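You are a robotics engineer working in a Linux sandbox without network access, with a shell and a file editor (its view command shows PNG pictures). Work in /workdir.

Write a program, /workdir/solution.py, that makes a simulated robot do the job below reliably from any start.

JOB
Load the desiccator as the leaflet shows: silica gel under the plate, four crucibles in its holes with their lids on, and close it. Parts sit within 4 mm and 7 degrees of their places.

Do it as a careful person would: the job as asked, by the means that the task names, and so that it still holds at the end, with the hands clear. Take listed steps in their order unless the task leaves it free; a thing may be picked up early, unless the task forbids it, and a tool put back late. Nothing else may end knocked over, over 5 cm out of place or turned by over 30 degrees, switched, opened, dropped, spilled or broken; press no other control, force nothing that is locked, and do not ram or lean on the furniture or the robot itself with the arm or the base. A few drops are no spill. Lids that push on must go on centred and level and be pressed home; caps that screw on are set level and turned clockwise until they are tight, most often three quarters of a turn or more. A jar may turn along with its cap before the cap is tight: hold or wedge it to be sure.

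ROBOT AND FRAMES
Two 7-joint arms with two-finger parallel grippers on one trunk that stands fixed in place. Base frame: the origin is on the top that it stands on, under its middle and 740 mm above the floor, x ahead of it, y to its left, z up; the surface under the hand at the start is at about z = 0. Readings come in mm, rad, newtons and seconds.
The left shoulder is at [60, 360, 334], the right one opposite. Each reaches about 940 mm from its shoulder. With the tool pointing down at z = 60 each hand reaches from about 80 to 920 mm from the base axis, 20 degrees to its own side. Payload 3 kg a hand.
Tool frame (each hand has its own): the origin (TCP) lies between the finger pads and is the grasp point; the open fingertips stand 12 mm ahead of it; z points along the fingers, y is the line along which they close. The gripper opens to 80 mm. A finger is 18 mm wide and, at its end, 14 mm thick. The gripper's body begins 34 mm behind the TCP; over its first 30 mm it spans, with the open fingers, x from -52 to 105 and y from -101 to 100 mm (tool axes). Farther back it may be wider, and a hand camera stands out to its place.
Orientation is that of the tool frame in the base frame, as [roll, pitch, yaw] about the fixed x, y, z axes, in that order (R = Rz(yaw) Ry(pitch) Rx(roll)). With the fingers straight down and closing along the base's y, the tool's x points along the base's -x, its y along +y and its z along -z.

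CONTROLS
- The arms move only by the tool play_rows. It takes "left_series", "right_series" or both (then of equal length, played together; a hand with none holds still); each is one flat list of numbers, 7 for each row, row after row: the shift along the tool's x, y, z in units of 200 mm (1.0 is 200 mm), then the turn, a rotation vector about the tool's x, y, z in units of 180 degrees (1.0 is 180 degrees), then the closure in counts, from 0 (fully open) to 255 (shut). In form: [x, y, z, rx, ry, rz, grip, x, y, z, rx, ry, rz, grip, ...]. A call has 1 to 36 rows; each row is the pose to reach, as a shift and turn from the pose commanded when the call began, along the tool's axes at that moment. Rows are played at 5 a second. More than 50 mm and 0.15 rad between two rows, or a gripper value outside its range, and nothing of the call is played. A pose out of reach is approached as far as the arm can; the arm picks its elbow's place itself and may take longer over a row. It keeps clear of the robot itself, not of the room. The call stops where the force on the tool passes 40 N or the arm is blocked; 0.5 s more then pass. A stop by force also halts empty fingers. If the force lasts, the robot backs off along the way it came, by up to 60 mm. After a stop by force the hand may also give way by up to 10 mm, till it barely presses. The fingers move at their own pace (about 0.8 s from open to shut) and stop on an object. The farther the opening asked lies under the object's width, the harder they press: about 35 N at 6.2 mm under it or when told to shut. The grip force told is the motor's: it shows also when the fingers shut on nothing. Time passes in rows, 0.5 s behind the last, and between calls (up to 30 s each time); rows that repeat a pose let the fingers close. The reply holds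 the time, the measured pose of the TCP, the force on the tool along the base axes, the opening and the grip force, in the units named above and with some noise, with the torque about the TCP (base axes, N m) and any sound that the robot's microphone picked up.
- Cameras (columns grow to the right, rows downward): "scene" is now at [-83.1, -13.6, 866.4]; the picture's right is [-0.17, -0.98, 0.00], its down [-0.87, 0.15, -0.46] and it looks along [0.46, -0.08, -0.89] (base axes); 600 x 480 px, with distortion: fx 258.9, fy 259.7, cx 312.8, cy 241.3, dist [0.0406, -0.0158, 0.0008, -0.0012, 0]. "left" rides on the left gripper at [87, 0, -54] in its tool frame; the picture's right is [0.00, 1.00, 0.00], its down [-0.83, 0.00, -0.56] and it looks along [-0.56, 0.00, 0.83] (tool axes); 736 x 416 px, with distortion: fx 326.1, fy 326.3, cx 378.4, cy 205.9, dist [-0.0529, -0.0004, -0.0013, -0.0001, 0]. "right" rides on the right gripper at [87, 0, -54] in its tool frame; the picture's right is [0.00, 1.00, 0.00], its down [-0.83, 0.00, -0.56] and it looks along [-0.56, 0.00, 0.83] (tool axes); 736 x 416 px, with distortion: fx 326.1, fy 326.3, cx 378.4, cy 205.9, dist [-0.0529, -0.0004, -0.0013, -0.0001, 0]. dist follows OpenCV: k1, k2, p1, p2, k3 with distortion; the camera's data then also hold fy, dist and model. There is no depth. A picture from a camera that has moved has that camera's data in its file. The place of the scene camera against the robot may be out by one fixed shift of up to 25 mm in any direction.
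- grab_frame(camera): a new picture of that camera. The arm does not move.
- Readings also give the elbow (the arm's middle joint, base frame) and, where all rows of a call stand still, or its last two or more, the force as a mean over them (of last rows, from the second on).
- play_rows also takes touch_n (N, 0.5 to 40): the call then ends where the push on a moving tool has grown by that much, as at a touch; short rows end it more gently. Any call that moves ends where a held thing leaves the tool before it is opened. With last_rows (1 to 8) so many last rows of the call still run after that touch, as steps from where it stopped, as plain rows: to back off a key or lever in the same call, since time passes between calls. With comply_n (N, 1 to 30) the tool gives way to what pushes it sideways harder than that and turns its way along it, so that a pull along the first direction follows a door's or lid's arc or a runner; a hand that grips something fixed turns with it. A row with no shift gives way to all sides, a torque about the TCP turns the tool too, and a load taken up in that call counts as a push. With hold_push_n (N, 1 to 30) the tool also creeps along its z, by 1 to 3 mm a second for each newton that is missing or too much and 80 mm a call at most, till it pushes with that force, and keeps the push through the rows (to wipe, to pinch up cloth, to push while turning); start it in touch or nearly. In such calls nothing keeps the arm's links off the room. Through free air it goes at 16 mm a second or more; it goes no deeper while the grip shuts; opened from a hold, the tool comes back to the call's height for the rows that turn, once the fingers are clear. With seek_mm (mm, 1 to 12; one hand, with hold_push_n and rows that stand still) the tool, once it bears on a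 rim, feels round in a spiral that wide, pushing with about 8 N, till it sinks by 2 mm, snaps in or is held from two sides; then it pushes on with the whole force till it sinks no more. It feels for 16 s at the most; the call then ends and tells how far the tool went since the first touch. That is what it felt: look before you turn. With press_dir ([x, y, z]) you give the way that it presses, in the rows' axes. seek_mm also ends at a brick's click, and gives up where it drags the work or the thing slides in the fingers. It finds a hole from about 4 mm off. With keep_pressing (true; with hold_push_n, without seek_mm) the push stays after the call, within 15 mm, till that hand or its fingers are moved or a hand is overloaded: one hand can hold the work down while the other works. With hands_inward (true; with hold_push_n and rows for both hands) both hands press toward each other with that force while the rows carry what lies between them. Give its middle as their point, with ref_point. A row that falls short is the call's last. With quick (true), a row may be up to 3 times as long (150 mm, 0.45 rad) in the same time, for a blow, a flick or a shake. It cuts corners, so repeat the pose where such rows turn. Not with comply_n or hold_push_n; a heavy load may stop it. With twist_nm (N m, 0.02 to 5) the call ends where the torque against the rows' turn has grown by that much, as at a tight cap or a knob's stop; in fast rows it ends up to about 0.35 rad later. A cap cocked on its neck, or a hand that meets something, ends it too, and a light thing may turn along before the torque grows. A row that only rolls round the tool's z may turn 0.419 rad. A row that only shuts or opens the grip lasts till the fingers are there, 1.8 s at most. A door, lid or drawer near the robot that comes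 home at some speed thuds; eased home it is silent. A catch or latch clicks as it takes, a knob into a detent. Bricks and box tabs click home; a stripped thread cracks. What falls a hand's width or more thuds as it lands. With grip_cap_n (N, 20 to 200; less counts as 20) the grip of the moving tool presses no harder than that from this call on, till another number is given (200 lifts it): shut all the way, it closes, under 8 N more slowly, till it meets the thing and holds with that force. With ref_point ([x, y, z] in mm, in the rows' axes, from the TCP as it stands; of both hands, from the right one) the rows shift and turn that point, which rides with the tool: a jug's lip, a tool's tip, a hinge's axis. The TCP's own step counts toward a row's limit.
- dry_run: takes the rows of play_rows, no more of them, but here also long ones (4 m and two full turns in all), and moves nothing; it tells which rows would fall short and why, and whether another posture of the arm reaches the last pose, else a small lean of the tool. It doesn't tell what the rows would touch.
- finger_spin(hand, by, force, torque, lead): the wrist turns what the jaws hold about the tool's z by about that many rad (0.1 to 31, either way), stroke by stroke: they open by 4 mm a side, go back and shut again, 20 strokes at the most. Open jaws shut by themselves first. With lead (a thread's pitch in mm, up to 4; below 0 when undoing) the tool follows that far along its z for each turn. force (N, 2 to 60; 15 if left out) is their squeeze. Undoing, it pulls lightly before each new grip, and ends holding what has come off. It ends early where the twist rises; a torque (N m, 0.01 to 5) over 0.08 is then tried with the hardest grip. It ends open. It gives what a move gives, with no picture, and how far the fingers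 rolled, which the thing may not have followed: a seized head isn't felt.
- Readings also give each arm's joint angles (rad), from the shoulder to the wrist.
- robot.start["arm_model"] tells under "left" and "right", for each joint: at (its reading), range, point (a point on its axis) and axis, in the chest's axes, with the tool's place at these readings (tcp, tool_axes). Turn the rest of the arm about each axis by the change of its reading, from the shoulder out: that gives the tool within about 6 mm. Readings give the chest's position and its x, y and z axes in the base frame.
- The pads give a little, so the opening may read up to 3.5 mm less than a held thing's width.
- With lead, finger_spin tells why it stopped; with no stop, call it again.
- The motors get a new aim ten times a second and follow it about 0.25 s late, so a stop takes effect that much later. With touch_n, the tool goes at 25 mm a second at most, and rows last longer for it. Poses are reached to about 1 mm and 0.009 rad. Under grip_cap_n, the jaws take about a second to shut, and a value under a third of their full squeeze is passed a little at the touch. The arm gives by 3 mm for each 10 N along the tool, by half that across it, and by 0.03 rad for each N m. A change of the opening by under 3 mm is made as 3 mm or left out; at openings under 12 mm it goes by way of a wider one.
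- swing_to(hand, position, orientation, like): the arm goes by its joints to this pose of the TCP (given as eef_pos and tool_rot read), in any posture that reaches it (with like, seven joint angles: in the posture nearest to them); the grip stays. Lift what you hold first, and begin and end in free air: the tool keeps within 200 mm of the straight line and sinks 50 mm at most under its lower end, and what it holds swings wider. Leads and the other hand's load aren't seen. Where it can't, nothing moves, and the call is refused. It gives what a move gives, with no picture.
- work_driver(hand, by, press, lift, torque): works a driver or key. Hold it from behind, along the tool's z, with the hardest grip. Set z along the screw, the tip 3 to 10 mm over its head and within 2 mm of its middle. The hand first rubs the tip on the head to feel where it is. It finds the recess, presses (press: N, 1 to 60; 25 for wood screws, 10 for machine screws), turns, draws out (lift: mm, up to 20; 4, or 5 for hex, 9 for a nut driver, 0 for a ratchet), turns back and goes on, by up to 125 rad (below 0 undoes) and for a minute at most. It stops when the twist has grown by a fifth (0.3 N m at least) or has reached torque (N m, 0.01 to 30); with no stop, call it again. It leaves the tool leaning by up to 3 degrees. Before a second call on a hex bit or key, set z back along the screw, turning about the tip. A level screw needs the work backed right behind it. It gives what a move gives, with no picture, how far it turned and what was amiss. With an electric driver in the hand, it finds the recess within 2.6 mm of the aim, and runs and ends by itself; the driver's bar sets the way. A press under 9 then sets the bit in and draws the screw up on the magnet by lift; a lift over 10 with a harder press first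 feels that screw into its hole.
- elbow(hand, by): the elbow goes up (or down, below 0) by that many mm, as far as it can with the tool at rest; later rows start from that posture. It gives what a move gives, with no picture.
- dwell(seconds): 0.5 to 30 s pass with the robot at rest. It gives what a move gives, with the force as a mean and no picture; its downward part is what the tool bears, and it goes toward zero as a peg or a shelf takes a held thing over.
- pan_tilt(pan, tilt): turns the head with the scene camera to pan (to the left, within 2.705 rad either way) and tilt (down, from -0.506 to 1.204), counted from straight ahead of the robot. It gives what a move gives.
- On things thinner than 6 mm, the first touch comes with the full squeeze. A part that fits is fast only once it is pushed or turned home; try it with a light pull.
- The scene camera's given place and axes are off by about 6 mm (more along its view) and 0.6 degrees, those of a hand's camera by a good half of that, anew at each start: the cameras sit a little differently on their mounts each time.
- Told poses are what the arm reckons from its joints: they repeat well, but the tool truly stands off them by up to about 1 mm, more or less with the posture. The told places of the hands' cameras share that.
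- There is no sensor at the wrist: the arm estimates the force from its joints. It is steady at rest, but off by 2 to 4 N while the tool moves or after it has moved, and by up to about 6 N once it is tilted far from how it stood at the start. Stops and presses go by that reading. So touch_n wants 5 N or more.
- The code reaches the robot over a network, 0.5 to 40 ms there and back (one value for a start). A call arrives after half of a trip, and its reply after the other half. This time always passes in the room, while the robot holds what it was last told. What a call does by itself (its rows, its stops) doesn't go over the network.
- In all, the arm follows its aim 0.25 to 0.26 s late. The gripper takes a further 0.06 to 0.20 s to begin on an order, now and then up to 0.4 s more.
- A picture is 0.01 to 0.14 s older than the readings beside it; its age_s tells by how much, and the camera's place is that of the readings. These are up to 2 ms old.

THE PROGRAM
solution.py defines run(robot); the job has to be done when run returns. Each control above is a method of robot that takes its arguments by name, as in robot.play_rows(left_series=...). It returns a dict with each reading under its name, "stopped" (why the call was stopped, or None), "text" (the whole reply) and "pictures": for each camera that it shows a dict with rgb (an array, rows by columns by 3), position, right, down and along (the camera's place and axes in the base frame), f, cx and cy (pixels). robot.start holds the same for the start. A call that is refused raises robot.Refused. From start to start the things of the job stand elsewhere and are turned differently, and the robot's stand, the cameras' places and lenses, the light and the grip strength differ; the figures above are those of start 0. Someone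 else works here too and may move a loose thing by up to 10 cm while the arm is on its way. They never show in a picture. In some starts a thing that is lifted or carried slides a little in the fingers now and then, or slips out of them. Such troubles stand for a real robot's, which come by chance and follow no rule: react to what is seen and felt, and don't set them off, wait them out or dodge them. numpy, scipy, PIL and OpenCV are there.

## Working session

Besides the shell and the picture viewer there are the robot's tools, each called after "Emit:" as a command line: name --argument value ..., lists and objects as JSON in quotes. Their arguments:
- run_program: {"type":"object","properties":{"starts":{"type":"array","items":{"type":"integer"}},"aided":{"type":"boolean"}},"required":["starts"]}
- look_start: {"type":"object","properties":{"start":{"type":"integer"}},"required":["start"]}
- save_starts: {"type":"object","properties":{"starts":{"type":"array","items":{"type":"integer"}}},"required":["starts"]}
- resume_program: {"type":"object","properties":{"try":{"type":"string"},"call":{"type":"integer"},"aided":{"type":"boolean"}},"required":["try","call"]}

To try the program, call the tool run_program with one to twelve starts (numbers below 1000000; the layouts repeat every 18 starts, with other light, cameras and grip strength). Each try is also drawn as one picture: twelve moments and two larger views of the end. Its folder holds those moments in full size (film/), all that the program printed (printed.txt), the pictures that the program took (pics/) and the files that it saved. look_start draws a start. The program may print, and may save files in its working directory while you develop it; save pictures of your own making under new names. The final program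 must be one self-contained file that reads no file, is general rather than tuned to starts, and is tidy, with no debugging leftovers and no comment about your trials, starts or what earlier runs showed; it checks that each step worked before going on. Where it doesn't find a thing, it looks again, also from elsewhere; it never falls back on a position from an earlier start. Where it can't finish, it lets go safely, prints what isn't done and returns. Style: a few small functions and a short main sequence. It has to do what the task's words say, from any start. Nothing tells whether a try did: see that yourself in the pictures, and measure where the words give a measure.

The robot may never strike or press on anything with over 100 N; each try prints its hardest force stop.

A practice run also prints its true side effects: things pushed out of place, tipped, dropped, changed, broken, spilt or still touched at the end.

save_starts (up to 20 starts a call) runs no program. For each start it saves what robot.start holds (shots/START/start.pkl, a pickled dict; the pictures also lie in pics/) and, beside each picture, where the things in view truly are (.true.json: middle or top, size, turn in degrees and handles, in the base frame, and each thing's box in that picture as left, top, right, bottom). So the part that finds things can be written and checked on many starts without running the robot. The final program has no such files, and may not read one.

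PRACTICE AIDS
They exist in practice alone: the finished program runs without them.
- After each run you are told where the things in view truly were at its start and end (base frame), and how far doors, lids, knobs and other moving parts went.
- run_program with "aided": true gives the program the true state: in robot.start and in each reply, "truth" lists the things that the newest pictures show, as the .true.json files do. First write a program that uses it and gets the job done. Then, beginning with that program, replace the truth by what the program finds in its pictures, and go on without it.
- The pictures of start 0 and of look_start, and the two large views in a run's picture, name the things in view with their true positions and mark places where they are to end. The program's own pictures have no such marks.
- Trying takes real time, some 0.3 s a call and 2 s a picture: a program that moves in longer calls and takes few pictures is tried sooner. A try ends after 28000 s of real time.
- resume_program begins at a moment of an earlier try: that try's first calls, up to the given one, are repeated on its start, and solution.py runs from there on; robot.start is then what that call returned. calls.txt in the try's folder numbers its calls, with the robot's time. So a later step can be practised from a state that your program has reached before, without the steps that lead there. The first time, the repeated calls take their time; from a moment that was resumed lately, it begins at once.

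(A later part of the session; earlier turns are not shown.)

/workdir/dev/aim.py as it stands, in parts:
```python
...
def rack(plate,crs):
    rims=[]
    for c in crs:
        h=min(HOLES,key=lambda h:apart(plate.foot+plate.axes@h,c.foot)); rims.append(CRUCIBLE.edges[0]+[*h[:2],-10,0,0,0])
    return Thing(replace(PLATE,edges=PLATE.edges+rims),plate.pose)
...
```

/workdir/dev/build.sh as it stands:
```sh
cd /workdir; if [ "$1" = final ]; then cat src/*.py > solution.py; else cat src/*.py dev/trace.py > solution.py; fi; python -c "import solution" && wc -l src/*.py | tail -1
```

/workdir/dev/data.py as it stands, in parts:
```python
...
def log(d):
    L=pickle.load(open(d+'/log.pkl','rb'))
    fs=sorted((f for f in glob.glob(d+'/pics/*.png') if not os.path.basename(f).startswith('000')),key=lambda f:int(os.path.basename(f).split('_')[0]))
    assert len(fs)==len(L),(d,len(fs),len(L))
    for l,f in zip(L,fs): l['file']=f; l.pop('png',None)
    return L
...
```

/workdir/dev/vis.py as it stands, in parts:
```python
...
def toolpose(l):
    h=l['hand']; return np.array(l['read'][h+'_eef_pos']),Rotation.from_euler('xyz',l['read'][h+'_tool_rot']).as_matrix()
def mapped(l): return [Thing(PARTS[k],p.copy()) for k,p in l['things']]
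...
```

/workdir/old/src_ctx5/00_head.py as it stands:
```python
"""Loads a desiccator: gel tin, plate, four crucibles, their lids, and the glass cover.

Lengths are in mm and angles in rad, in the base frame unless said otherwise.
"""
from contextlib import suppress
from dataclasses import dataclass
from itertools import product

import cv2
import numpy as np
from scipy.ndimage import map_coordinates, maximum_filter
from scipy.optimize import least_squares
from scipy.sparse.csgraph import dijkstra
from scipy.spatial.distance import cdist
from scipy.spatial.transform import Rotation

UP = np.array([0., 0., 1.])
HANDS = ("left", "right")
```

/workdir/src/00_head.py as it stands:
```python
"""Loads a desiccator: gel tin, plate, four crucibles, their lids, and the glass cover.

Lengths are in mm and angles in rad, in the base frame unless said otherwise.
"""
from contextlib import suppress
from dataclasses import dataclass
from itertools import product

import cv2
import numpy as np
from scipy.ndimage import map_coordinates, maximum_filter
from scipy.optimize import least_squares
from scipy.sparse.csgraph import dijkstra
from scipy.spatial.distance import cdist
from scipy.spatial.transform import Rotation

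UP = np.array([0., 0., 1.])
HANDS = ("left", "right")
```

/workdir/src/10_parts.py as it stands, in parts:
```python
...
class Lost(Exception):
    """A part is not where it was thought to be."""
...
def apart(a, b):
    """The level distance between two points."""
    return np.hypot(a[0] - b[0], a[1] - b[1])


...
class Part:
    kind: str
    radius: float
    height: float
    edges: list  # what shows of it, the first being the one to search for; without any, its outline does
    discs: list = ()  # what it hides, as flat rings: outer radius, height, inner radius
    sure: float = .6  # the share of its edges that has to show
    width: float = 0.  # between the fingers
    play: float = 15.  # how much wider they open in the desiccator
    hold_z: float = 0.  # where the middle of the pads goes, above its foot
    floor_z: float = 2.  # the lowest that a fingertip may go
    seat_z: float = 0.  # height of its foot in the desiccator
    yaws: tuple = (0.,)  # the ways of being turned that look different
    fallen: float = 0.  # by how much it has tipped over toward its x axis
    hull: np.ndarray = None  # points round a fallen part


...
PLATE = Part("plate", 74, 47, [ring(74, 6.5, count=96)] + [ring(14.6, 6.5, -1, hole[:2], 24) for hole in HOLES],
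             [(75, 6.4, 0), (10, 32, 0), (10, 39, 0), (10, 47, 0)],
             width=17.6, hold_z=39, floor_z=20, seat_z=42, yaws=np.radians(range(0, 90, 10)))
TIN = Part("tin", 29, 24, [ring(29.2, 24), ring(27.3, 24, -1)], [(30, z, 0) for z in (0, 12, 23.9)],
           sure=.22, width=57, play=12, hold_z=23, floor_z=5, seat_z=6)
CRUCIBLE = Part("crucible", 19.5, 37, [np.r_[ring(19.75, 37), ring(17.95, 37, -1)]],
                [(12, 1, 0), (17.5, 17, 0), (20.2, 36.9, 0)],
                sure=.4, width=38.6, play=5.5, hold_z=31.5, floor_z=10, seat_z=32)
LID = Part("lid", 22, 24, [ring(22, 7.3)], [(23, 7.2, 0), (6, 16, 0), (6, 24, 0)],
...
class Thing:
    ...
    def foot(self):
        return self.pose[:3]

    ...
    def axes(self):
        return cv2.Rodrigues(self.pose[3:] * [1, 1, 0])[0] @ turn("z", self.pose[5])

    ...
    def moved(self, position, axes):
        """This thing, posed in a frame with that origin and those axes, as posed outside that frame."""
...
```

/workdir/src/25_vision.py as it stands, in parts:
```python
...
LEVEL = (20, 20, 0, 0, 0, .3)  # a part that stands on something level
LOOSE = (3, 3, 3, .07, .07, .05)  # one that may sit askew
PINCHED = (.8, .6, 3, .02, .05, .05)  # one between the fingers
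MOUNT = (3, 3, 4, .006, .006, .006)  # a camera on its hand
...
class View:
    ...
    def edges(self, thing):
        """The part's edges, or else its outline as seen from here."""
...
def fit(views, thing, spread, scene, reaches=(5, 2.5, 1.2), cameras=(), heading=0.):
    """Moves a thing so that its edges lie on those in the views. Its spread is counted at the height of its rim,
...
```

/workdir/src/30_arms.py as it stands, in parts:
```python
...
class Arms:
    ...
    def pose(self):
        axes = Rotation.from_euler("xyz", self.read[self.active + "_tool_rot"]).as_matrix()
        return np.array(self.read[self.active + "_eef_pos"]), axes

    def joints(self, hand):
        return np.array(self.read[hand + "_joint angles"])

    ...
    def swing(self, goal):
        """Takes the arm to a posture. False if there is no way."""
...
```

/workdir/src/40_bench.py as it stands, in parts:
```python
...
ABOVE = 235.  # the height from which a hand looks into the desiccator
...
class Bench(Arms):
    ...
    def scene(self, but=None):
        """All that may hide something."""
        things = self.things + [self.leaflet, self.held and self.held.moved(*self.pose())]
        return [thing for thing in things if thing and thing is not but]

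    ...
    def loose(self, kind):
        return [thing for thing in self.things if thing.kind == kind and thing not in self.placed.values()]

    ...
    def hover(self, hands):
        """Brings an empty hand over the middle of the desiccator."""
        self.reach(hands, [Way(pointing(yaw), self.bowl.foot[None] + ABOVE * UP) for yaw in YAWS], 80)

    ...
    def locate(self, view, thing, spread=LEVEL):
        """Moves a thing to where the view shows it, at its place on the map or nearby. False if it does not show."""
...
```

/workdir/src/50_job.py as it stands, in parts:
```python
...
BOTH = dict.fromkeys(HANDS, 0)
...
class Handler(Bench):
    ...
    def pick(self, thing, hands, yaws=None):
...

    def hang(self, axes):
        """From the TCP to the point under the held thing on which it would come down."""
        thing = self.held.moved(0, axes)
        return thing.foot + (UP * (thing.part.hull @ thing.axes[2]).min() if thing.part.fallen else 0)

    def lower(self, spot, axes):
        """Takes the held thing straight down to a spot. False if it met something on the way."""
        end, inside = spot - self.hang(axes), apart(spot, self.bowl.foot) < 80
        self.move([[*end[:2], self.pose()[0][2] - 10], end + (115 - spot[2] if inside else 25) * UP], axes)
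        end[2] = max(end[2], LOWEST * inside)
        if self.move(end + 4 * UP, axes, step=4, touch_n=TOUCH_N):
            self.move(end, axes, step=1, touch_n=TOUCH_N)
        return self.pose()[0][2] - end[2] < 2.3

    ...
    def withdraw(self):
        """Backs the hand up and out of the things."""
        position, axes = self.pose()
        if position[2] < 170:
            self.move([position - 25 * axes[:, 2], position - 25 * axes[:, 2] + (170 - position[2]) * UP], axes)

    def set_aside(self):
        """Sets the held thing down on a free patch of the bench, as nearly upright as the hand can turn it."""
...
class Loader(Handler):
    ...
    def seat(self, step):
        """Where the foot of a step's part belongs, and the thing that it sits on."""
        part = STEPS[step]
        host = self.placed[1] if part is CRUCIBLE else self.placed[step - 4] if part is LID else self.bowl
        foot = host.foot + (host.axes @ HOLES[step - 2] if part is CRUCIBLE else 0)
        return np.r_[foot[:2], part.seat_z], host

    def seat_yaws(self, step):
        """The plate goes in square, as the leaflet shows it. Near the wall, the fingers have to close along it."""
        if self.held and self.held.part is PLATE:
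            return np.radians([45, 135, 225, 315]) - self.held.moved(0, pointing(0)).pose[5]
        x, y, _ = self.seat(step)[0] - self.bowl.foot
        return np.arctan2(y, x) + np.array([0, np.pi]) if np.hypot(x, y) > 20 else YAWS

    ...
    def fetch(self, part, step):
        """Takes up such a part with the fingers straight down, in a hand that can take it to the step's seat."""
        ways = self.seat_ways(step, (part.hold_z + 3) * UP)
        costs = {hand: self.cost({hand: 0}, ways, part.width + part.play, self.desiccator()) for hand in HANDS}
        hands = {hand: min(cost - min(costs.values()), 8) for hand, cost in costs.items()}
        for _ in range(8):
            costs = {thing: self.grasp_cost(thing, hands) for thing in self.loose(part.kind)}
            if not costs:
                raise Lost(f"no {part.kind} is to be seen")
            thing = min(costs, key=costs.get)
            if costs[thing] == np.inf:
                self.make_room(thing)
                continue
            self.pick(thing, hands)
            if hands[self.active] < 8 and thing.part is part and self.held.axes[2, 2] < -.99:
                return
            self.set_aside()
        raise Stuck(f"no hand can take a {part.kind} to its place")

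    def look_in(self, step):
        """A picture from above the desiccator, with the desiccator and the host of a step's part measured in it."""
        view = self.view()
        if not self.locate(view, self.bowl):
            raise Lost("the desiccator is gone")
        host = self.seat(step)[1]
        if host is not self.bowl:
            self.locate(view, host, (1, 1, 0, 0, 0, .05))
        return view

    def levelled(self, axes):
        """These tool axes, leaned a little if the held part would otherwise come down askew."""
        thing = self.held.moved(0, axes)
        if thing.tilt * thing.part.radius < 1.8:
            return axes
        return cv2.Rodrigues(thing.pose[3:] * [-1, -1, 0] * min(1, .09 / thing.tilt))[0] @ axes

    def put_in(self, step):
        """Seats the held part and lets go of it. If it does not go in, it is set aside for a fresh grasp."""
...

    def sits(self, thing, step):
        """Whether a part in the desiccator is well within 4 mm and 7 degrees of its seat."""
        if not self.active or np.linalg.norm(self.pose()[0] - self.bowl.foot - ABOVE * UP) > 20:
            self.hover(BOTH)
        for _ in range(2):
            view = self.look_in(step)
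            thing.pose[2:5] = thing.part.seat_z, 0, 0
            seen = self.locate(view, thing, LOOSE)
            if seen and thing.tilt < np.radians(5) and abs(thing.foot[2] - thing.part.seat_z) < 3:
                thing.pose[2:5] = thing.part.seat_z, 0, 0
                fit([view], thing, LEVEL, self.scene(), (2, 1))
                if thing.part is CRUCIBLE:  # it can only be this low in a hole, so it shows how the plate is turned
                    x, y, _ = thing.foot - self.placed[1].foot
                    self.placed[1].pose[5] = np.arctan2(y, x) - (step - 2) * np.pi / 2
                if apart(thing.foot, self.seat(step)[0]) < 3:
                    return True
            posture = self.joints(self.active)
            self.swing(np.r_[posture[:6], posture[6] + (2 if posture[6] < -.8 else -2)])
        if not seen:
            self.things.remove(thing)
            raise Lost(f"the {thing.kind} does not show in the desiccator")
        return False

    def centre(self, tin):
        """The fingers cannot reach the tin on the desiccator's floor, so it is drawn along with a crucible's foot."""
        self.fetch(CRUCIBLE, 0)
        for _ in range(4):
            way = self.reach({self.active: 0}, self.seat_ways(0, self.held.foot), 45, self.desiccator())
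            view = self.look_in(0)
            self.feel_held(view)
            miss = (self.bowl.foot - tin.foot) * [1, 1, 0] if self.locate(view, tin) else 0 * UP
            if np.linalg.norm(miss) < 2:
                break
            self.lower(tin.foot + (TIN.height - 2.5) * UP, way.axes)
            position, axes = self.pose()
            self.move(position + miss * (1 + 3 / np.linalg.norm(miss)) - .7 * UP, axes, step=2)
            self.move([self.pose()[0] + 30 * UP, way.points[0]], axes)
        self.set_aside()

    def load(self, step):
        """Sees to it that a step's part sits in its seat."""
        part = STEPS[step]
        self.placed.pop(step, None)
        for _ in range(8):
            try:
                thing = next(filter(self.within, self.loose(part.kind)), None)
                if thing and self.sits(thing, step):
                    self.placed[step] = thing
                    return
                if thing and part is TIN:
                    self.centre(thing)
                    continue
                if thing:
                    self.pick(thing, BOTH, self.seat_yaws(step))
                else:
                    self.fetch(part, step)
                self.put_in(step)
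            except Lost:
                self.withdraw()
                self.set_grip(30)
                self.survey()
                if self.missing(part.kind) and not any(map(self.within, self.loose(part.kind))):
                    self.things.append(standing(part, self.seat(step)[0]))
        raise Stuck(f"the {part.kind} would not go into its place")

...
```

Emit:
run_program --starts '[13,16]' --aided true

```text
start 13: the program ran to its end; ended at 272 s after 219 calls; force stops 0; side effects: none; picture: runs/027_start13/film.png
truly, at the start (base frame, mm): glass desiccator middle [390.0, -39.0, 46.0], turned 94.0 degrees; silica gel tin middle [352.0, 331.0, 12.0], turned 19.0 degrees; porcelain plate middle [468.0, 185.0, 24.0], turned 106.0 degrees; crucible middle [268.0, 209.0, 19.0], turned 100.0 degrees; crucible lid middle [372.0, -455.0, 12.0], turned 20.0 degrees; crucible middle [92.0, 92.0, 19.0], turned 122.0 degrees; crucible lid middle [256.0, -210.0, 12.0], turned -48.0 degrees; crucible middle [472.0, 328.0, 19.0], turned 112.0 degrees; crucible lid middle [183.0, -22.0, 12.0], turned -9.0 degrees; crucible middle [369.0, 436.0, 19.0], turned -33.0 degrees; crucible lid middle [162.0, -274.0, 12.0], turned -28.0 degrees; desiccator lid middle [419.0, -253.0, 38.0], turned -89.0 degrees; leaflet middle [706.0, 69.0, 133.0], turned -96.0 degrees
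truly, at the end (base frame, mm): glass desiccator middle [390.0, -39.0, 46.0], turned 94.0 degrees; porcelain plate middle [389.0, -39.0, 66.0], turned -1.0 degrees; crucible middle [422.0, -74.0, 50.0], turned 66.0 degrees; crucible lid middle [372.0, -455.0, 12.0], turned 20.0 degrees; crucible middle [355.0, -72.0, 51.0], turned -45.0 degrees; crucible lid middle [256.0, -210.0, 12.0], turned -48.0 degrees; crucible middle [423.0, -7.0, 50.0], turned 171.0 degrees; crucible lid middle [183.0, -22.0, 12.0], turned -9.0 degrees; crucible middle [357.0, -5.0, 51.0], turned 27.0 degrees; crucible lid middle [162.0, -274.0, 12.0], turned -28.0 degrees; desiccator lid middle [419.0, -253.0, 38.0], turned -89.0 degrees
The desiccator is loaded and closed.

start 16: the program ran to its end; ended at 277 s after 223 calls; force stops 0; side effects: none; picture: runs/027_start16/film.png
truly, at the start (base frame, mm): glass desiccator middle [333.0, -101.0, 46.0], turned 94.0 degrees; silica gel tin middle [117.0, -51.0, 12.0], turned -99.0 degrees; porcelain plate middle [527.0, 242.0, 24.0], turned 40.0 degrees; crucible middle [557.0, -152.0, 19.0], turned -94.0 degrees; crucible lid middle [299.0, 45.0, 12.0], turned -163.0 degrees; crucible middle [176.0, 218.0, 19.0], turned -143.0 degrees; crucible lid middle [143.0, -225.0, 12.0], turned 94.0 degrees; crucible middle [414.0, 59.0, 19.0], turned -20.0 degrees; crucible lid middle [186.0, -146.0, 12.0], turned -17.0 degrees; crucible middle [330.0, 188.0, 19.0], turned 66.0 degrees; crucible lid middle [509.0, -547.0, 12.0], turned 8.0 degrees; desiccator lid middle [448.0, -331.0, 38.0], turned 96.0 degrees; leaflet middle [706.0, -202.0, 133.0], turned -90.0 degrees
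truly, at the end (base frame, mm): glass desiccator middle [333.0, -101.0, 46.0], turned 93.0 degrees; porcelain plate middle [333.0, -103.0, 66.0], turned -5.0 degrees; crucible middle [369.0, -73.0, 51.0], turned 96.0 degrees; crucible lid middle [299.0, 45.0, 12.0], turned -163.0 degrees; crucible middle [302.0, -68.0, 51.0], turned 10.0 degrees; crucible lid middle [143.0, -225.0, 12.0], turned 94.0 degrees; crucible middle [363.0, -139.0, 50.0], turned -162.0 degrees; crucible lid middle [186.0, -146.0, 12.0], turned -17.0 degrees; crucible middle [297.0, -134.0, 51.0], turned 132.0 degrees; crucible lid middle [509.0, -547.0, 12.0], turned 8.0 degrees; desiccator lid middle [448.0, -331.0, 38.0], turned 96.0 degrees
The desiccator is loaded and closed.
```

```bash
cd /workdir && for s in 13 16; do cut -c1-260 runs/027_start$s/push.txt; echo; done
```

```text
2 r tcp [422.7 -74.3 147.9] rot [-0. -0.] w 38.1 F [-0.8, -0.9, 1.9] [('cruci', [423.0, -73.0, 132.0], 0, 70.0), ('glass', [390.0, -39.0, 46.0], 0, 94.0), ('porce', [390.0, -39.0, 66.0], 0, 0.0)] None
2 r tcp [422.2 -74.5  70.6] rot [-0. -0.] w 38.1 F [0.0, 0.6, 0.9] [('cruci', [422.0, -73.0, 55.0], 0, 70.0), ('glass', [390.0, -39.0, 46.0], 0, 94.0), ('porce', [390.0, -39.0, 66.0], 0, 0.0)] None
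2 r tcp [422.6 -74.6  66.2] rot [-0. -0.] w 38.1 F [-2.0, 0.2, 2.3] [('cruci', [423.0, -73.0, 51.0], 0, 70.0), ('glass', [390.0, -39.0, 46.0], 0, 94.0), ('porce', [390.0, -40.0, 66.0], 0, -1.0)] None
2 r tcp [422.5 -74.8  65.2] rot [-0. -0.] w 44.0 F [-1.1, 1.0, 1.7] [('cruci', [422.0, -74.0, 50.0], 1, 66.0), ('glass', [391.0, -39.0, 46.0], 0, 94.0), ('porce', [390.0, -40.0, 66.0], 0, -1.0)] None
2 r tcp [422.5 -75.2 196. ] rot [-0. -0.] w 44.0 F [-0.2, -0.1, 0.7] [('cruci', [422.0, -74.0, 50.0], 1, 66.0), ('glass', [391.0, -39.0, 46.0], 0, 94.0), ('porce', [390.0, -40.0, 66.0], 0, -1.0)] None
2 r tcp [390.5 -40.2 234. ] rot [ 0.1 -0.1] w 44.0 F [1.0, -0.6, 2.6] [('glass', [391.0, -39.0, 46.0], 0, 94.0), ('porce', [390.0, -40.0, 66.0], 0, -1.0)] None
3 l tcp [423.2  -6.2 148.8] rot [ 0.1 -0.1] w 38.1 F [0.7, -0.6, 1.5] [('cruci', [424.0, -6.0, 132.0], 0, 171.0), ('glass', [391.0, -39.0, 46.0], 0, 94.0), ('porce', [390.0, -40.0, 66.0], 0, -1.0)] None
3 l tcp [423.7  -7.4  71. ] rot [0.1 0.4] w 38.1 F [0.3, -0.1, 1.4] [('cruci', [424.0, -7.0, 55.0], 0, 171.0), ('glass', [391.0, -39.0, 46.0], 0, 94.0), ('porce', [390.0, -40.0, 66.0], 0, -1.0)] None
3 l tcp [423.6  -7.3  66.9] rot [ 0.1 -0.1] w 38.1 F [-0.4, -1.0, 2.7] [('cruci', [424.0, -7.0, 51.0], 0, 170.0), ('glass', [391.0, -39.0, 46.0], 0, 94.0), ('porce', [390.0, -40.0, 66.0], 0, -1.0)] None
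3 l tcp [423.6  -7.2  66.8] rot [ 0.1 -0.1] w 44.3 F [-0.1, -0.9, 1.6] [('cruci', [424.0, -7.0, 51.0], 0, 171.0), ('glass', [391.0, -39.0, 46.0], 0, 94.0), ('porce', [390.0, -40.0, 66.0], 0, -1.0)] None
3 l tcp [423.7  -7.4 195.1] rot [ 0.1 -0.1] w 44.3 F [-0.2, -0.3, 0.0] [('cruci', [424.0, -7.0, 51.0], 0, 171.0), ('glass', [391.0, -39.0, 46.0], 0, 94.0), ('porce', [390.0, -40.0, 66.0], 0, -1.0)] None
3 l tcp [390.7 -41.8 235. ] rot [ 0.1 -0.1] w 44.3 F [-0.2, 0.6, 0.2] [('glass', [391.0, -39.0, 46.0], 0, 94.0), ('porce', [390.0, -40.0, 66.0], 0, -1.0)] None
4 l tcp [357.   -5.7 149.2] rot [-0.   0.1] w 38.6 F [-0.6, -0.2, 1.5] [('cruci', [357.0, -6.0, 133.0], 1, 27.0), ('glass', [391.0, -39.0, 46.0], 0, 94.0), ('porce', [390.0, -40.0, 66.0], 0, -1.0)] None
4 l tcp [357.2  -5.7  71.6] rot [-0.   0.1] w 38.6 F [0.2, -0.1, 1.7] [('cruci', [357.0, -6.0, 56.0], 1, 27.0), ('glass', [391.0, -39.0, 46.0], 0, 94.0), ('porce', [390.0, -40.0, 66.0], 0, -1.0)] None
4 l tcp [357.2  -5.5  67.2] rot [-0.1 -0.4] w 38.6 F [0.1, -0.7, 0.1] [('cruci', [357.0, -6.0, 51.0], 0, 27.0), ('glass', [391.0, -39.0, 46.0], 0, 94.0), ('porce', [390.0, -40.0, 66.0], 0, -1.0)] None
4 l tcp [356.5  -5.4  66.7] rot [-0.1 -0.4] w 44.6 F [0.2, -0.6, 0.4] [('cruci', [357.0, -6.0, 51.0], 0, 27.0), ('glass', [391.0, -39.0, 46.0], 0, 94.0), ('porce', [390.0, -40.0, 66.0], 0, -1.0)] None
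4 l tcp [356.1  -5.7 195.1] rot [ 0.1 -0.1] w 44.6 F [-0.4, 0.1, -0.1] [('cruci', [357.0, -6.0, 51.0], 0, 27.0), ('glass', [391.0, -39.0, 46.0], 0, 94.0), ('porce', [390.0, -40.0, 66.0], 0, -1.0)] None
4 l tcp [389.6 -38.4 234.7] rot [0. 0.] w 44.6 F [-0.7, 0.4, -0.8] [('glass', [391.0, -39.0, 46.0], 0, 94.0), ('porce', [390.0, -40.0, 66.0], 0, -1.0)] None
5 r tcp [354.6 -72.9 148.9] rot [ 0. -0.] w 37.8 F [0.5, 1.1, 4.0] [('cruci', [355.0, -72.0, 133.0], 0, -44.0), ('glass', [391.0, -39.0, 46.0], 0, 94.0), ('porce', [390.0, -40.0, 66.0], 0, -1.0)] None
5 r tcp [354.4 -72.7  69.7] rot [ 0. -0.] w 37.8 F [0.2, -2.1, 2.3] [('cruci', [355.0, -72.0, 53.0], 0, -44.0), ('glass', [391.0, -39.0, 46.0], 0, 94.0), ('porce', [390.0, -40.0, 66.0], 0, -1.0)] None
5 r tcp [354.8 -73.1  67.3] rot [ 0. -0.] w 37.8 F [-1.1, -2.8, 3.3] [('cruci', [356.0, -72.0, 51.0], 0, -44.0), ('glass', [391.0, -39.0, 46.0], 0, 94.0), ('porce', [389.0, -40.0, 66.0], 0, -1.0)] None
5 r tcp [354.9 -72.   66.1] rot [ 0. -0.] w 44.8 F [-0.8, -2.1, 1.2] [('cruci', [355.0, -72.0, 51.0], 0, -45.0), ('glass', [390.0, -39.0, 46.0], 0, 94.0), ('porce', [389.0, -39.0, 66.0], 0, -1.0)] None
5 r tcp [355.4 -72.9 195.2] rot [0.1 0.1] w 44.8 F [-0.7, -0.2, -0.7] [('cruci', [355.0, -72.0, 51.0], 0, -45.0), ('glass', [390.0, -39.0, 46.0], 0, 94.0), ('porce', [389.0, -39.0, 66.0], 0, -1.0)] None
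5 r tcp [389.9 -38.8 235.1] rot [-0.1 -0. ] w 44.8 F [0.5, -0.9, 2.5] [('glass', [390.0, -39.0, 46.0], 0, 94.0), ('porce', [389.0, -39.0, 66.0], 0, -1.0)] None

2 l tcp [ 363.  -138.8  148.9] rot [-0.   0.1] w 38.6 F [0.1, -0.2, 2.3] [('cruci', [363.0, -138.0, 133.0], 0, -160.0), ('glass', [333.0, -101.0, 46.0], 0, 94.0), ('porce', [333.0, -102.0, 66.0], 0, -4.0)] None
2 l tcp [ 363.9 -137.8   71.6] rot [-0.1  0.1] w 38.6 F [0.6, -0.9, 2.8] [('cruci', [364.0, -137.0, 56.0], 0, -160.0), ('glass', [333.0, -101.0, 46.0], 0, 94.0), ('porce', [333.0, -102.0, 66.0], 0, -4.0)] None
2 l tcp [ 363.8 -138.6   66.5] rot [ 0.4 -0. ] w 38.6 F [-2.3, 2.9, 12.4] [('cruci', [364.0, -138.0, 51.0], 1, -160.0), ('glass', [333.0, -101.0, 46.0], 0, 94.0), ('porce', [333.0, -102.0, 66.0], 0, -4.0)] None
2 l tcp [ 363.8 -138.6   66.4] rot [ 0.4 -0. ] w 44.5 F [0.6, -0.5, 3.2] [('cruci', [364.0, -138.0, 50.0], 1, -162.0), ('glass', [333.0, -101.0, 46.0], 0, 94.0), ('porce', [333.0, -102.0, 66.0], 0, -5.0)] None
2 l tcp [ 363.8 -138.4  195.2] rot [ 0.2 -0.2] w 44.5 F [0.0, -0.9, 1.6] [('cruci', [364.0, -138.0, 50.0], 1, -162.0), ('glass', [333.0, -101.0, 46.0], 0, 94.0), ('porce', [333.0, -102.0, 66.0], 0, -5.0)] None
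2 l tcp [ 332.4 -101.1  234.7] rot [ 0.1 -0.2] w 44.5 F [-0.2, -1.5, 1.1] [('glass', [333.0, -101.0, 46.0], 0, 94.0), ('porce', [333.0, -102.0, 66.0], 0, -5.0)] None
3 l tcp [369.3 -72.  147.8] rot [0.2 0.1] w 37.8 F [-0.2, -1.2, 0.9] [('cruci', [368.0, -74.0, 132.0], 2, 97.0), ('glass', [333.0, -101.0, 46.0], 0, 94.0), ('porce', [333.0, -102.0, 66.0], 0, -5.0)] None
3 l tcp [369.2 -71.1  69.1] rot [ 0.1 -0.3] w 37.8 F [0.3, 1.2, 2.3] [('cruci', [368.0, -73.0, 54.0], 2, 96.0), ('glass', [333.0, -101.0, 46.0], 0, 94.0), ('porce', [332.0, -103.0, 66.0], 0, -5.0)] None
3 l tcp [369.1 -71.1  66.4] rot [0.3 0.2] w 37.8 F [1.5, -0.6, 2.3] [('cruci', [368.0, -73.0, 51.0], 2, 96.0), ('glass', [333.0, -101.0, 46.0], 0, 94.0), ('porce', [332.0, -103.0, 66.0], 0, -5.0)] STOP
3 l tcp [368.2 -71.7  66.4] rot [0.3 0.2] w 44.6 F [1.4, -1.3, 1.9] [('cruci', [368.0, -73.0, 51.0], 2, 96.0), ('glass', [333.0, -101.0, 46.0], 0, 94.0), ('porce', [332.0, -103.0, 66.0], 0, -4.0)] None
3 l tcp [369.  -71.  195.3] rot [0.3 0.2] w 44.6 F [0.0, 1.3, 3.1] [('cruci', [368.0, -73.0, 51.0], 2, 96.0), ('glass', [333.0, -101.0, 46.0], 0, 94.0), ('porce', [332.0, -103.0, 66.0], 0, -4.0)] None
3 l tcp [ 332.  -102.8  235. ] rot [-0.2  0.1] w 44.6 F [-0.2, -0.3, 1.6] [('glass', [333.0, -101.0, 46.0], 0, 94.0), ('porce', [332.0, -103.0, 66.0], 0, -4.0)] None
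4 r tcp [300.7 -67.1 148.9] rot [-0.1  0.1] w 37.9 F [0.6, 0.1, 1.0] [('cruci', [302.0, -68.0, 133.0], 0, 10.0), ('glass', [333.0, -101.0, 46.0], 0, 94.0), ('porce', [332.0, -103.0, 66.0], 0, -4.0)] None
4 r tcp [301.6 -67.   70.5] rot [-0.1  0.1] w 37.9 F [-0.2, 0.5, -0.2] [('cruci', [303.0, -68.0, 55.0], 0, 10.0), ('glass', [333.0, -101.0, 46.0], 0, 94.0), ('porce', [332.0, -103.0, 66.0], 0, -5.0)] None
4 r tcp [301.  -66.5  66.5] rot [ 0.2 -0.4] w 37.9 F [-0.8, -0.1, 0.0] [('cruci', [302.0, -68.0, 51.0], 0, 10.0), ('glass', [333.0, -101.0, 46.0], 0, 94.0), ('porce', [333.0, -103.0, 66.0], 0, -5.0)] None
4 r tcp [300.9 -66.5  66.4] rot [ 0.2 -0.4] w 43.8 F [-0.3, -0.2, -0.1] [('cruci', [302.0, -68.0, 51.0], 0, 10.0), ('glass', [333.0, -101.0, 46.0], 0, 94.0), ('porce', [333.0, -103.0, 66.0], 0, -5.0)] None
4 r tcp [300.6 -66.9 195.9] rot [ 0.2 -0.4] w 43.8 F [-0.2, 0.6, -1.1] [('cruci', [302.0, -68.0, 51.0], 0, 10.0), ('glass', [333.0, -101.0, 46.0], 0, 94.0), ('porce', [333.0, -103.0, 66.0], 0, -5.0)] None
4 r tcp [ 333.1 -101.7  234.3] rot [-0.2  0.1] w 43.8 F [0.3, 0.1, 0.7] [('glass', [333.0, -101.0, 46.0], 0, 94.0), ('porce', [333.0, -103.0, 66.0], 0, -5.0)] None
5 r tcp [ 297.7 -133.4  148.9] rot [-0.   0.1] w 37.8 F [-0.7, 0.1, 0.3] [('cruci', [298.0, -135.0, 134.0], 1, 132.0), ('glass', [333.0, -101.0, 46.0], 0, 94.0), ('porce', [333.0, -103.0, 66.0], 0, -5.0)] None
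5 r tcp [ 296.9 -133.    70.5] rot [ 0.3 -0.1] w 37.8 F [-0.3, -0.4, -0.1] [('cruci', [297.0, -134.0, 55.0], 2, 132.0), ('glass', [333.0, -101.0, 46.0], 0, 94.0), ('porce', [333.0, -103.0, 66.0], 0, -5.0)] None
5 r tcp [ 297.  -132.9   66.8] rot [-0.1  0.1] w 37.8 F [-0.7, 0.0, -0.2] [('cruci', [297.0, -134.0, 51.0], 2, 132.0), ('glass', [333.0, -101.0, 46.0], 0, 94.0), ('porce', [333.0, -103.0, 66.0], 0, -4.0)] None
5 r tcp [ 297.  -132.9   66.8] rot [-0.1  0.1] w 44.6 F [-0.1, -0.1, 0.1] [('cruci', [297.0, -134.0, 51.0], 2, 132.0), ('glass', [333.0, -101.0, 46.0], 0, 93.0), ('porce', [333.0, -103.0, 66.0], 0, -5.0)] None
5 r tcp [ 296.8 -133.4  194.9] rot [0.  0.1] w 44.6 F [-0.1, 0.0, 0.7] [('cruci', [297.0, -134.0, 51.0], 2, 132.0), ('glass', [333.0, -101.0, 46.0], 0, 93.0), ('porce', [333.0, -103.0, 66.0], 0, -5.0)] None
5 r tcp [332.7 -99.2 235.2] rot [-0.1 -0. ] w 44.6 F [-0.1, 0.5, -0.2] [('glass', [333.0, -101.0, 46.0], 0, 93.0), ('porce', [333.0, -103.0, 66.0], 0, -5.0)] None
```

```bash
cd /workdir && python - <<'E'
import sys; sys.path.insert(0,'/workdir/dev')
from vis import *
for d,i in (('026_start13',22),('026_start13',34),('026_start16',32),('021_start10',39),('019_start4',34)):
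    L=log('/workdir/runs/'+d); print(d)
    for k in (i,i+1):
        l=L[k]; p,ax=toolpose(l); M=mapped(L[k+1]); pl=next(t for t in M if t.kind=='plate')
        print('  ',k,p,np.degrees(np.arctan2(ax[1,0],ax[0,0])).round(),[(t['name'][:5],t['centre'],t['yaw']) for t in l['truth'] if t['name'] in('glass desiccator','porcelain plate')],'mine',M[0].foot[:2],pl.foot[:2],np.degrees(pl.pose[5]).round(1))
    new=mapped(L[i+1])[-1]; print('   released at',new.foot,'truly',min([t['centre'] for t in L[i+1]['truth'] if t['name']=='crucible'],key=lambda c:apart(c,new.foot)))
E
```

```text
026_start13
   22 [389.8 -40.7 235.5] -45.0 [('glass', [390.0, -39.0, 46.0], 94.0), ('porce', [391.0, -40.0, 66.0], 1.0)] mine [390.2  -40.76] [390.5  -41.74] -44.3
   23 [390.2 -39.9 235. ] -45.0 [('glass', [390.0, -40.0, 46.0], 93.0), ('porce', [391.0, -42.0, 66.0], -1.0)] mine [390.38 -41.68] [390.84 -43.63] -46.0
   released at [424.74 -74.55  32.  ] truly [424.0, -76.0, 50.0]
026_start13
   34 [389.9 -39.4 234.8] -133.0 [('glass', [390.0, -40.0, 46.0], 93.0), ('porce', [390.0, -42.0, 66.0], 0.0)] mine [390.08 -41.7 ] [389.15 -43.61] -44.9
   35 [391.  -39.7 234.2] -134.0 [('glass', [389.0, -40.0, 46.0], 92.0), ('porce', [388.0, -42.0, 66.0], -1.0)] mine [388.66 -41.37] [387.39 -42.96] -406.4
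   released at [356.04 -76.66  32.  ] truly [354.0, -75.0, 51.0]
026_start16
   32 [ 332.4 -100.5  235.1] -51.0 [('glass', [333.0, -101.0, 46.0], 94.0), ('porce', [332.0, -102.0, 66.0], -95.0)] mine [332.72 -99.79] [ 332.41 -100.61] -49.5
   33 [332.7 -99.8 234.9] -51.0 [('glass', [333.0, -101.0, 46.0], 94.0), ('porce', [332.0, -101.0, 66.0], -95.0)] mine [332.22 -99.2 ] [331.12 -98.87] -49.2
   released at [ 362.32 -135.67   32.  ] truly [362.0, -137.0, 51.0]
021_start10
   39 [ 338.2 -103.1  235.5] -136.0 [('glass', [341.0, -103.0, 46.0], 96.0), ('porce', [340.0, -104.0, 66.0], -1.0)] mine [ 340.29 -104.24] [ 339.11 -105.2 ] 43.1
   40 [ 339.3 -102.6  235.2] -137.0 [('glass', [339.0, -103.0, 46.0], 94.0), ('porce', [338.0, -104.0, 66.0], -3.0)] mine [ 338.83 -103.46] [ 337.52 -104.48] -318.1
   released at [ 304.62 -137.43   32.  ] truly [303.0, -135.0, 51.0]
019_start4
   34 [ 350.  -131.6  234.8] -28.0 [('glass', [350.0, -130.0, 46.0], 90.0), ('porce', [349.0, -131.0, 66.0], 110.0)] mine [ 348.62 -131.37] [ 347.3  -132.66] -295.0
   35 [ 350.5 -131.4  235. ] -28.0 [('glass', [350.0, -130.0, 46.0], 90.0), ('porce', [350.0, -132.0, 66.0], 109.0)] mine [ 348.62 -131.47] [ 348.25 -133.31] -296.9
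   released at [ 390.26 -151.88   32.  ] truly [392.0, -153.0, 51.0]
```

```bash
cd /workdir && python - <<'E'
p='src/50_job.py'; s=open(p).read()
old=s[s.index('    def hang(self, axes):'):s.index('    def lower(self, spot, axes):')]
new='''    def hang(self, axes):
        """From the TCP to the point under the held thing's middle, as low as the thing reaches."""
        thing, part = self.held.moved(0, axes), self.held.part
        depth = (part.hull @ thing.axes[2]).min() if part.fallen else 0
        return thing.foot + np.r_[thing.axes[:2, 2] * part.height / 2, depth]

'''
s=s.replace(old,new)
s=s.replace("if thing.tilt * thing.part.radius < 1.8:","if thing.tilt * thing.part.radius < 1.5:")
old=s[s.index('    def sits(self, thing, step):'):s.index('    def centre(self, tin):')]
new='''    def rack(self):
        """The plate with the rims of the crucibles in it, which show how it is turned once they hide its holes."""
        rims = [CRUCIBLE.edges[0] + [*hole[:2], CRUCIBLE.seat_z - PLATE.seat_z, 0, 0, 0]
                for step, hole in enumerate(HOLES, 2) if step in self.placed]
        return Thing(replace(PLATE, edges=PLATE.edges + rims), self.placed[1].pose)

    def sits(self, thing, step):
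        """Whether a part in the desiccator is well within 4 mm and 7 degrees of its seat."""
        if not self.active or np.linalg.norm(self.pose()[0] - self.bowl.foot - ABOVE * UP) > 20:
            self.hover(BOTH)
        part = thing.part
        for _ in range(2):
            view = self.look_in(step)
            thing.pose[2:5] = part.seat_z, 0, 0
            seen = self.locate(view, thing, LOOSE)
            if seen and thing.tilt < np.radians(5) and abs(thing.foot[2] - part.seat_z) < 3:
                thing.pose[2:5] = part.seat_z, 0, 0
                fit([view], thing, LEVEL, self.scene(), (3, 1))
                if part is CRUCIBLE:
                    fit([view], self.rack(), SHIFTED, self.scene(), (3, 1))
                if apart(thing.foot, self.seat(step)[0]) < part.slack:
                    return True
            posture = self.joints(self.active)
            self.swing(np.r_[posture[:6], posture[6] + (2 if posture[6] < -.8 else -2)])
        if not seen:
            self.things.remove(thing)
            raise Lost(f"the {thing.kind} does not show in the desiccator")
        return False

'''
s=s.replace(old,new)
s=s.replace("self.locate(view, host, (1, 1, 0, 0, 0, .05))","self.locate(view, host, SHIFTED)")
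old=s[s.index('        for _ in range(8):\n            try:\n                thing = next(filter(self.within'):s.index('            except Lost:\n                self.withdraw()')]
new='''        for _ in range(12):
            try:
                thing = next(filter(self.within, self.loose(part.kind)), None)
                if not thing:
                    self.fetch(part, step)
                    self.put_in(step)
                elif self.sits(thing, step):
                    self.placed[step] = thing
                    return
                elif part is TIN:
                    self.centre(thing)
                else:  # on the bench it stands straight again for a fresh grasp
                    self.pick(thing, BOTH, self.seat_yaws(step))
                    self.set_aside()
'''
s=s.replace(old,new)
open(p,'w').write(s)
p='src/25_vision.py'; s=open(p).read()
s=s.replace("LOOSE = (3, 3, 3, .07, .07, .05)  # one that may sit askew\n","SHIFTED = (1, 1, 0, 0, 0, .05)  # one in its seat\nLOOSE = (3, 3, 3, .1, .1, .05)  # one that may sit askew\n")
open(p,'w').write(s)
p='src/10_parts.py'; s=open(p).read()
s=s.replace("    yaws: tuple = (0.,)","    slack: float = 3.  # how far its rim may be off there\n    yaws: tuple = (0.,)")
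s=s.replace("floor_z=10, seat_z=32)","floor_z=10, seat_z=32, slack=1.4)  # 4 degrees")
open(p,'w').write(s)
p='src/00_head.py'; s=open(p).read()
s=s.replace("import dataclass","import dataclass, replace")
open(p,'w').write(s)
E
bash dev/build.sh
```

```text
 1139 total
```

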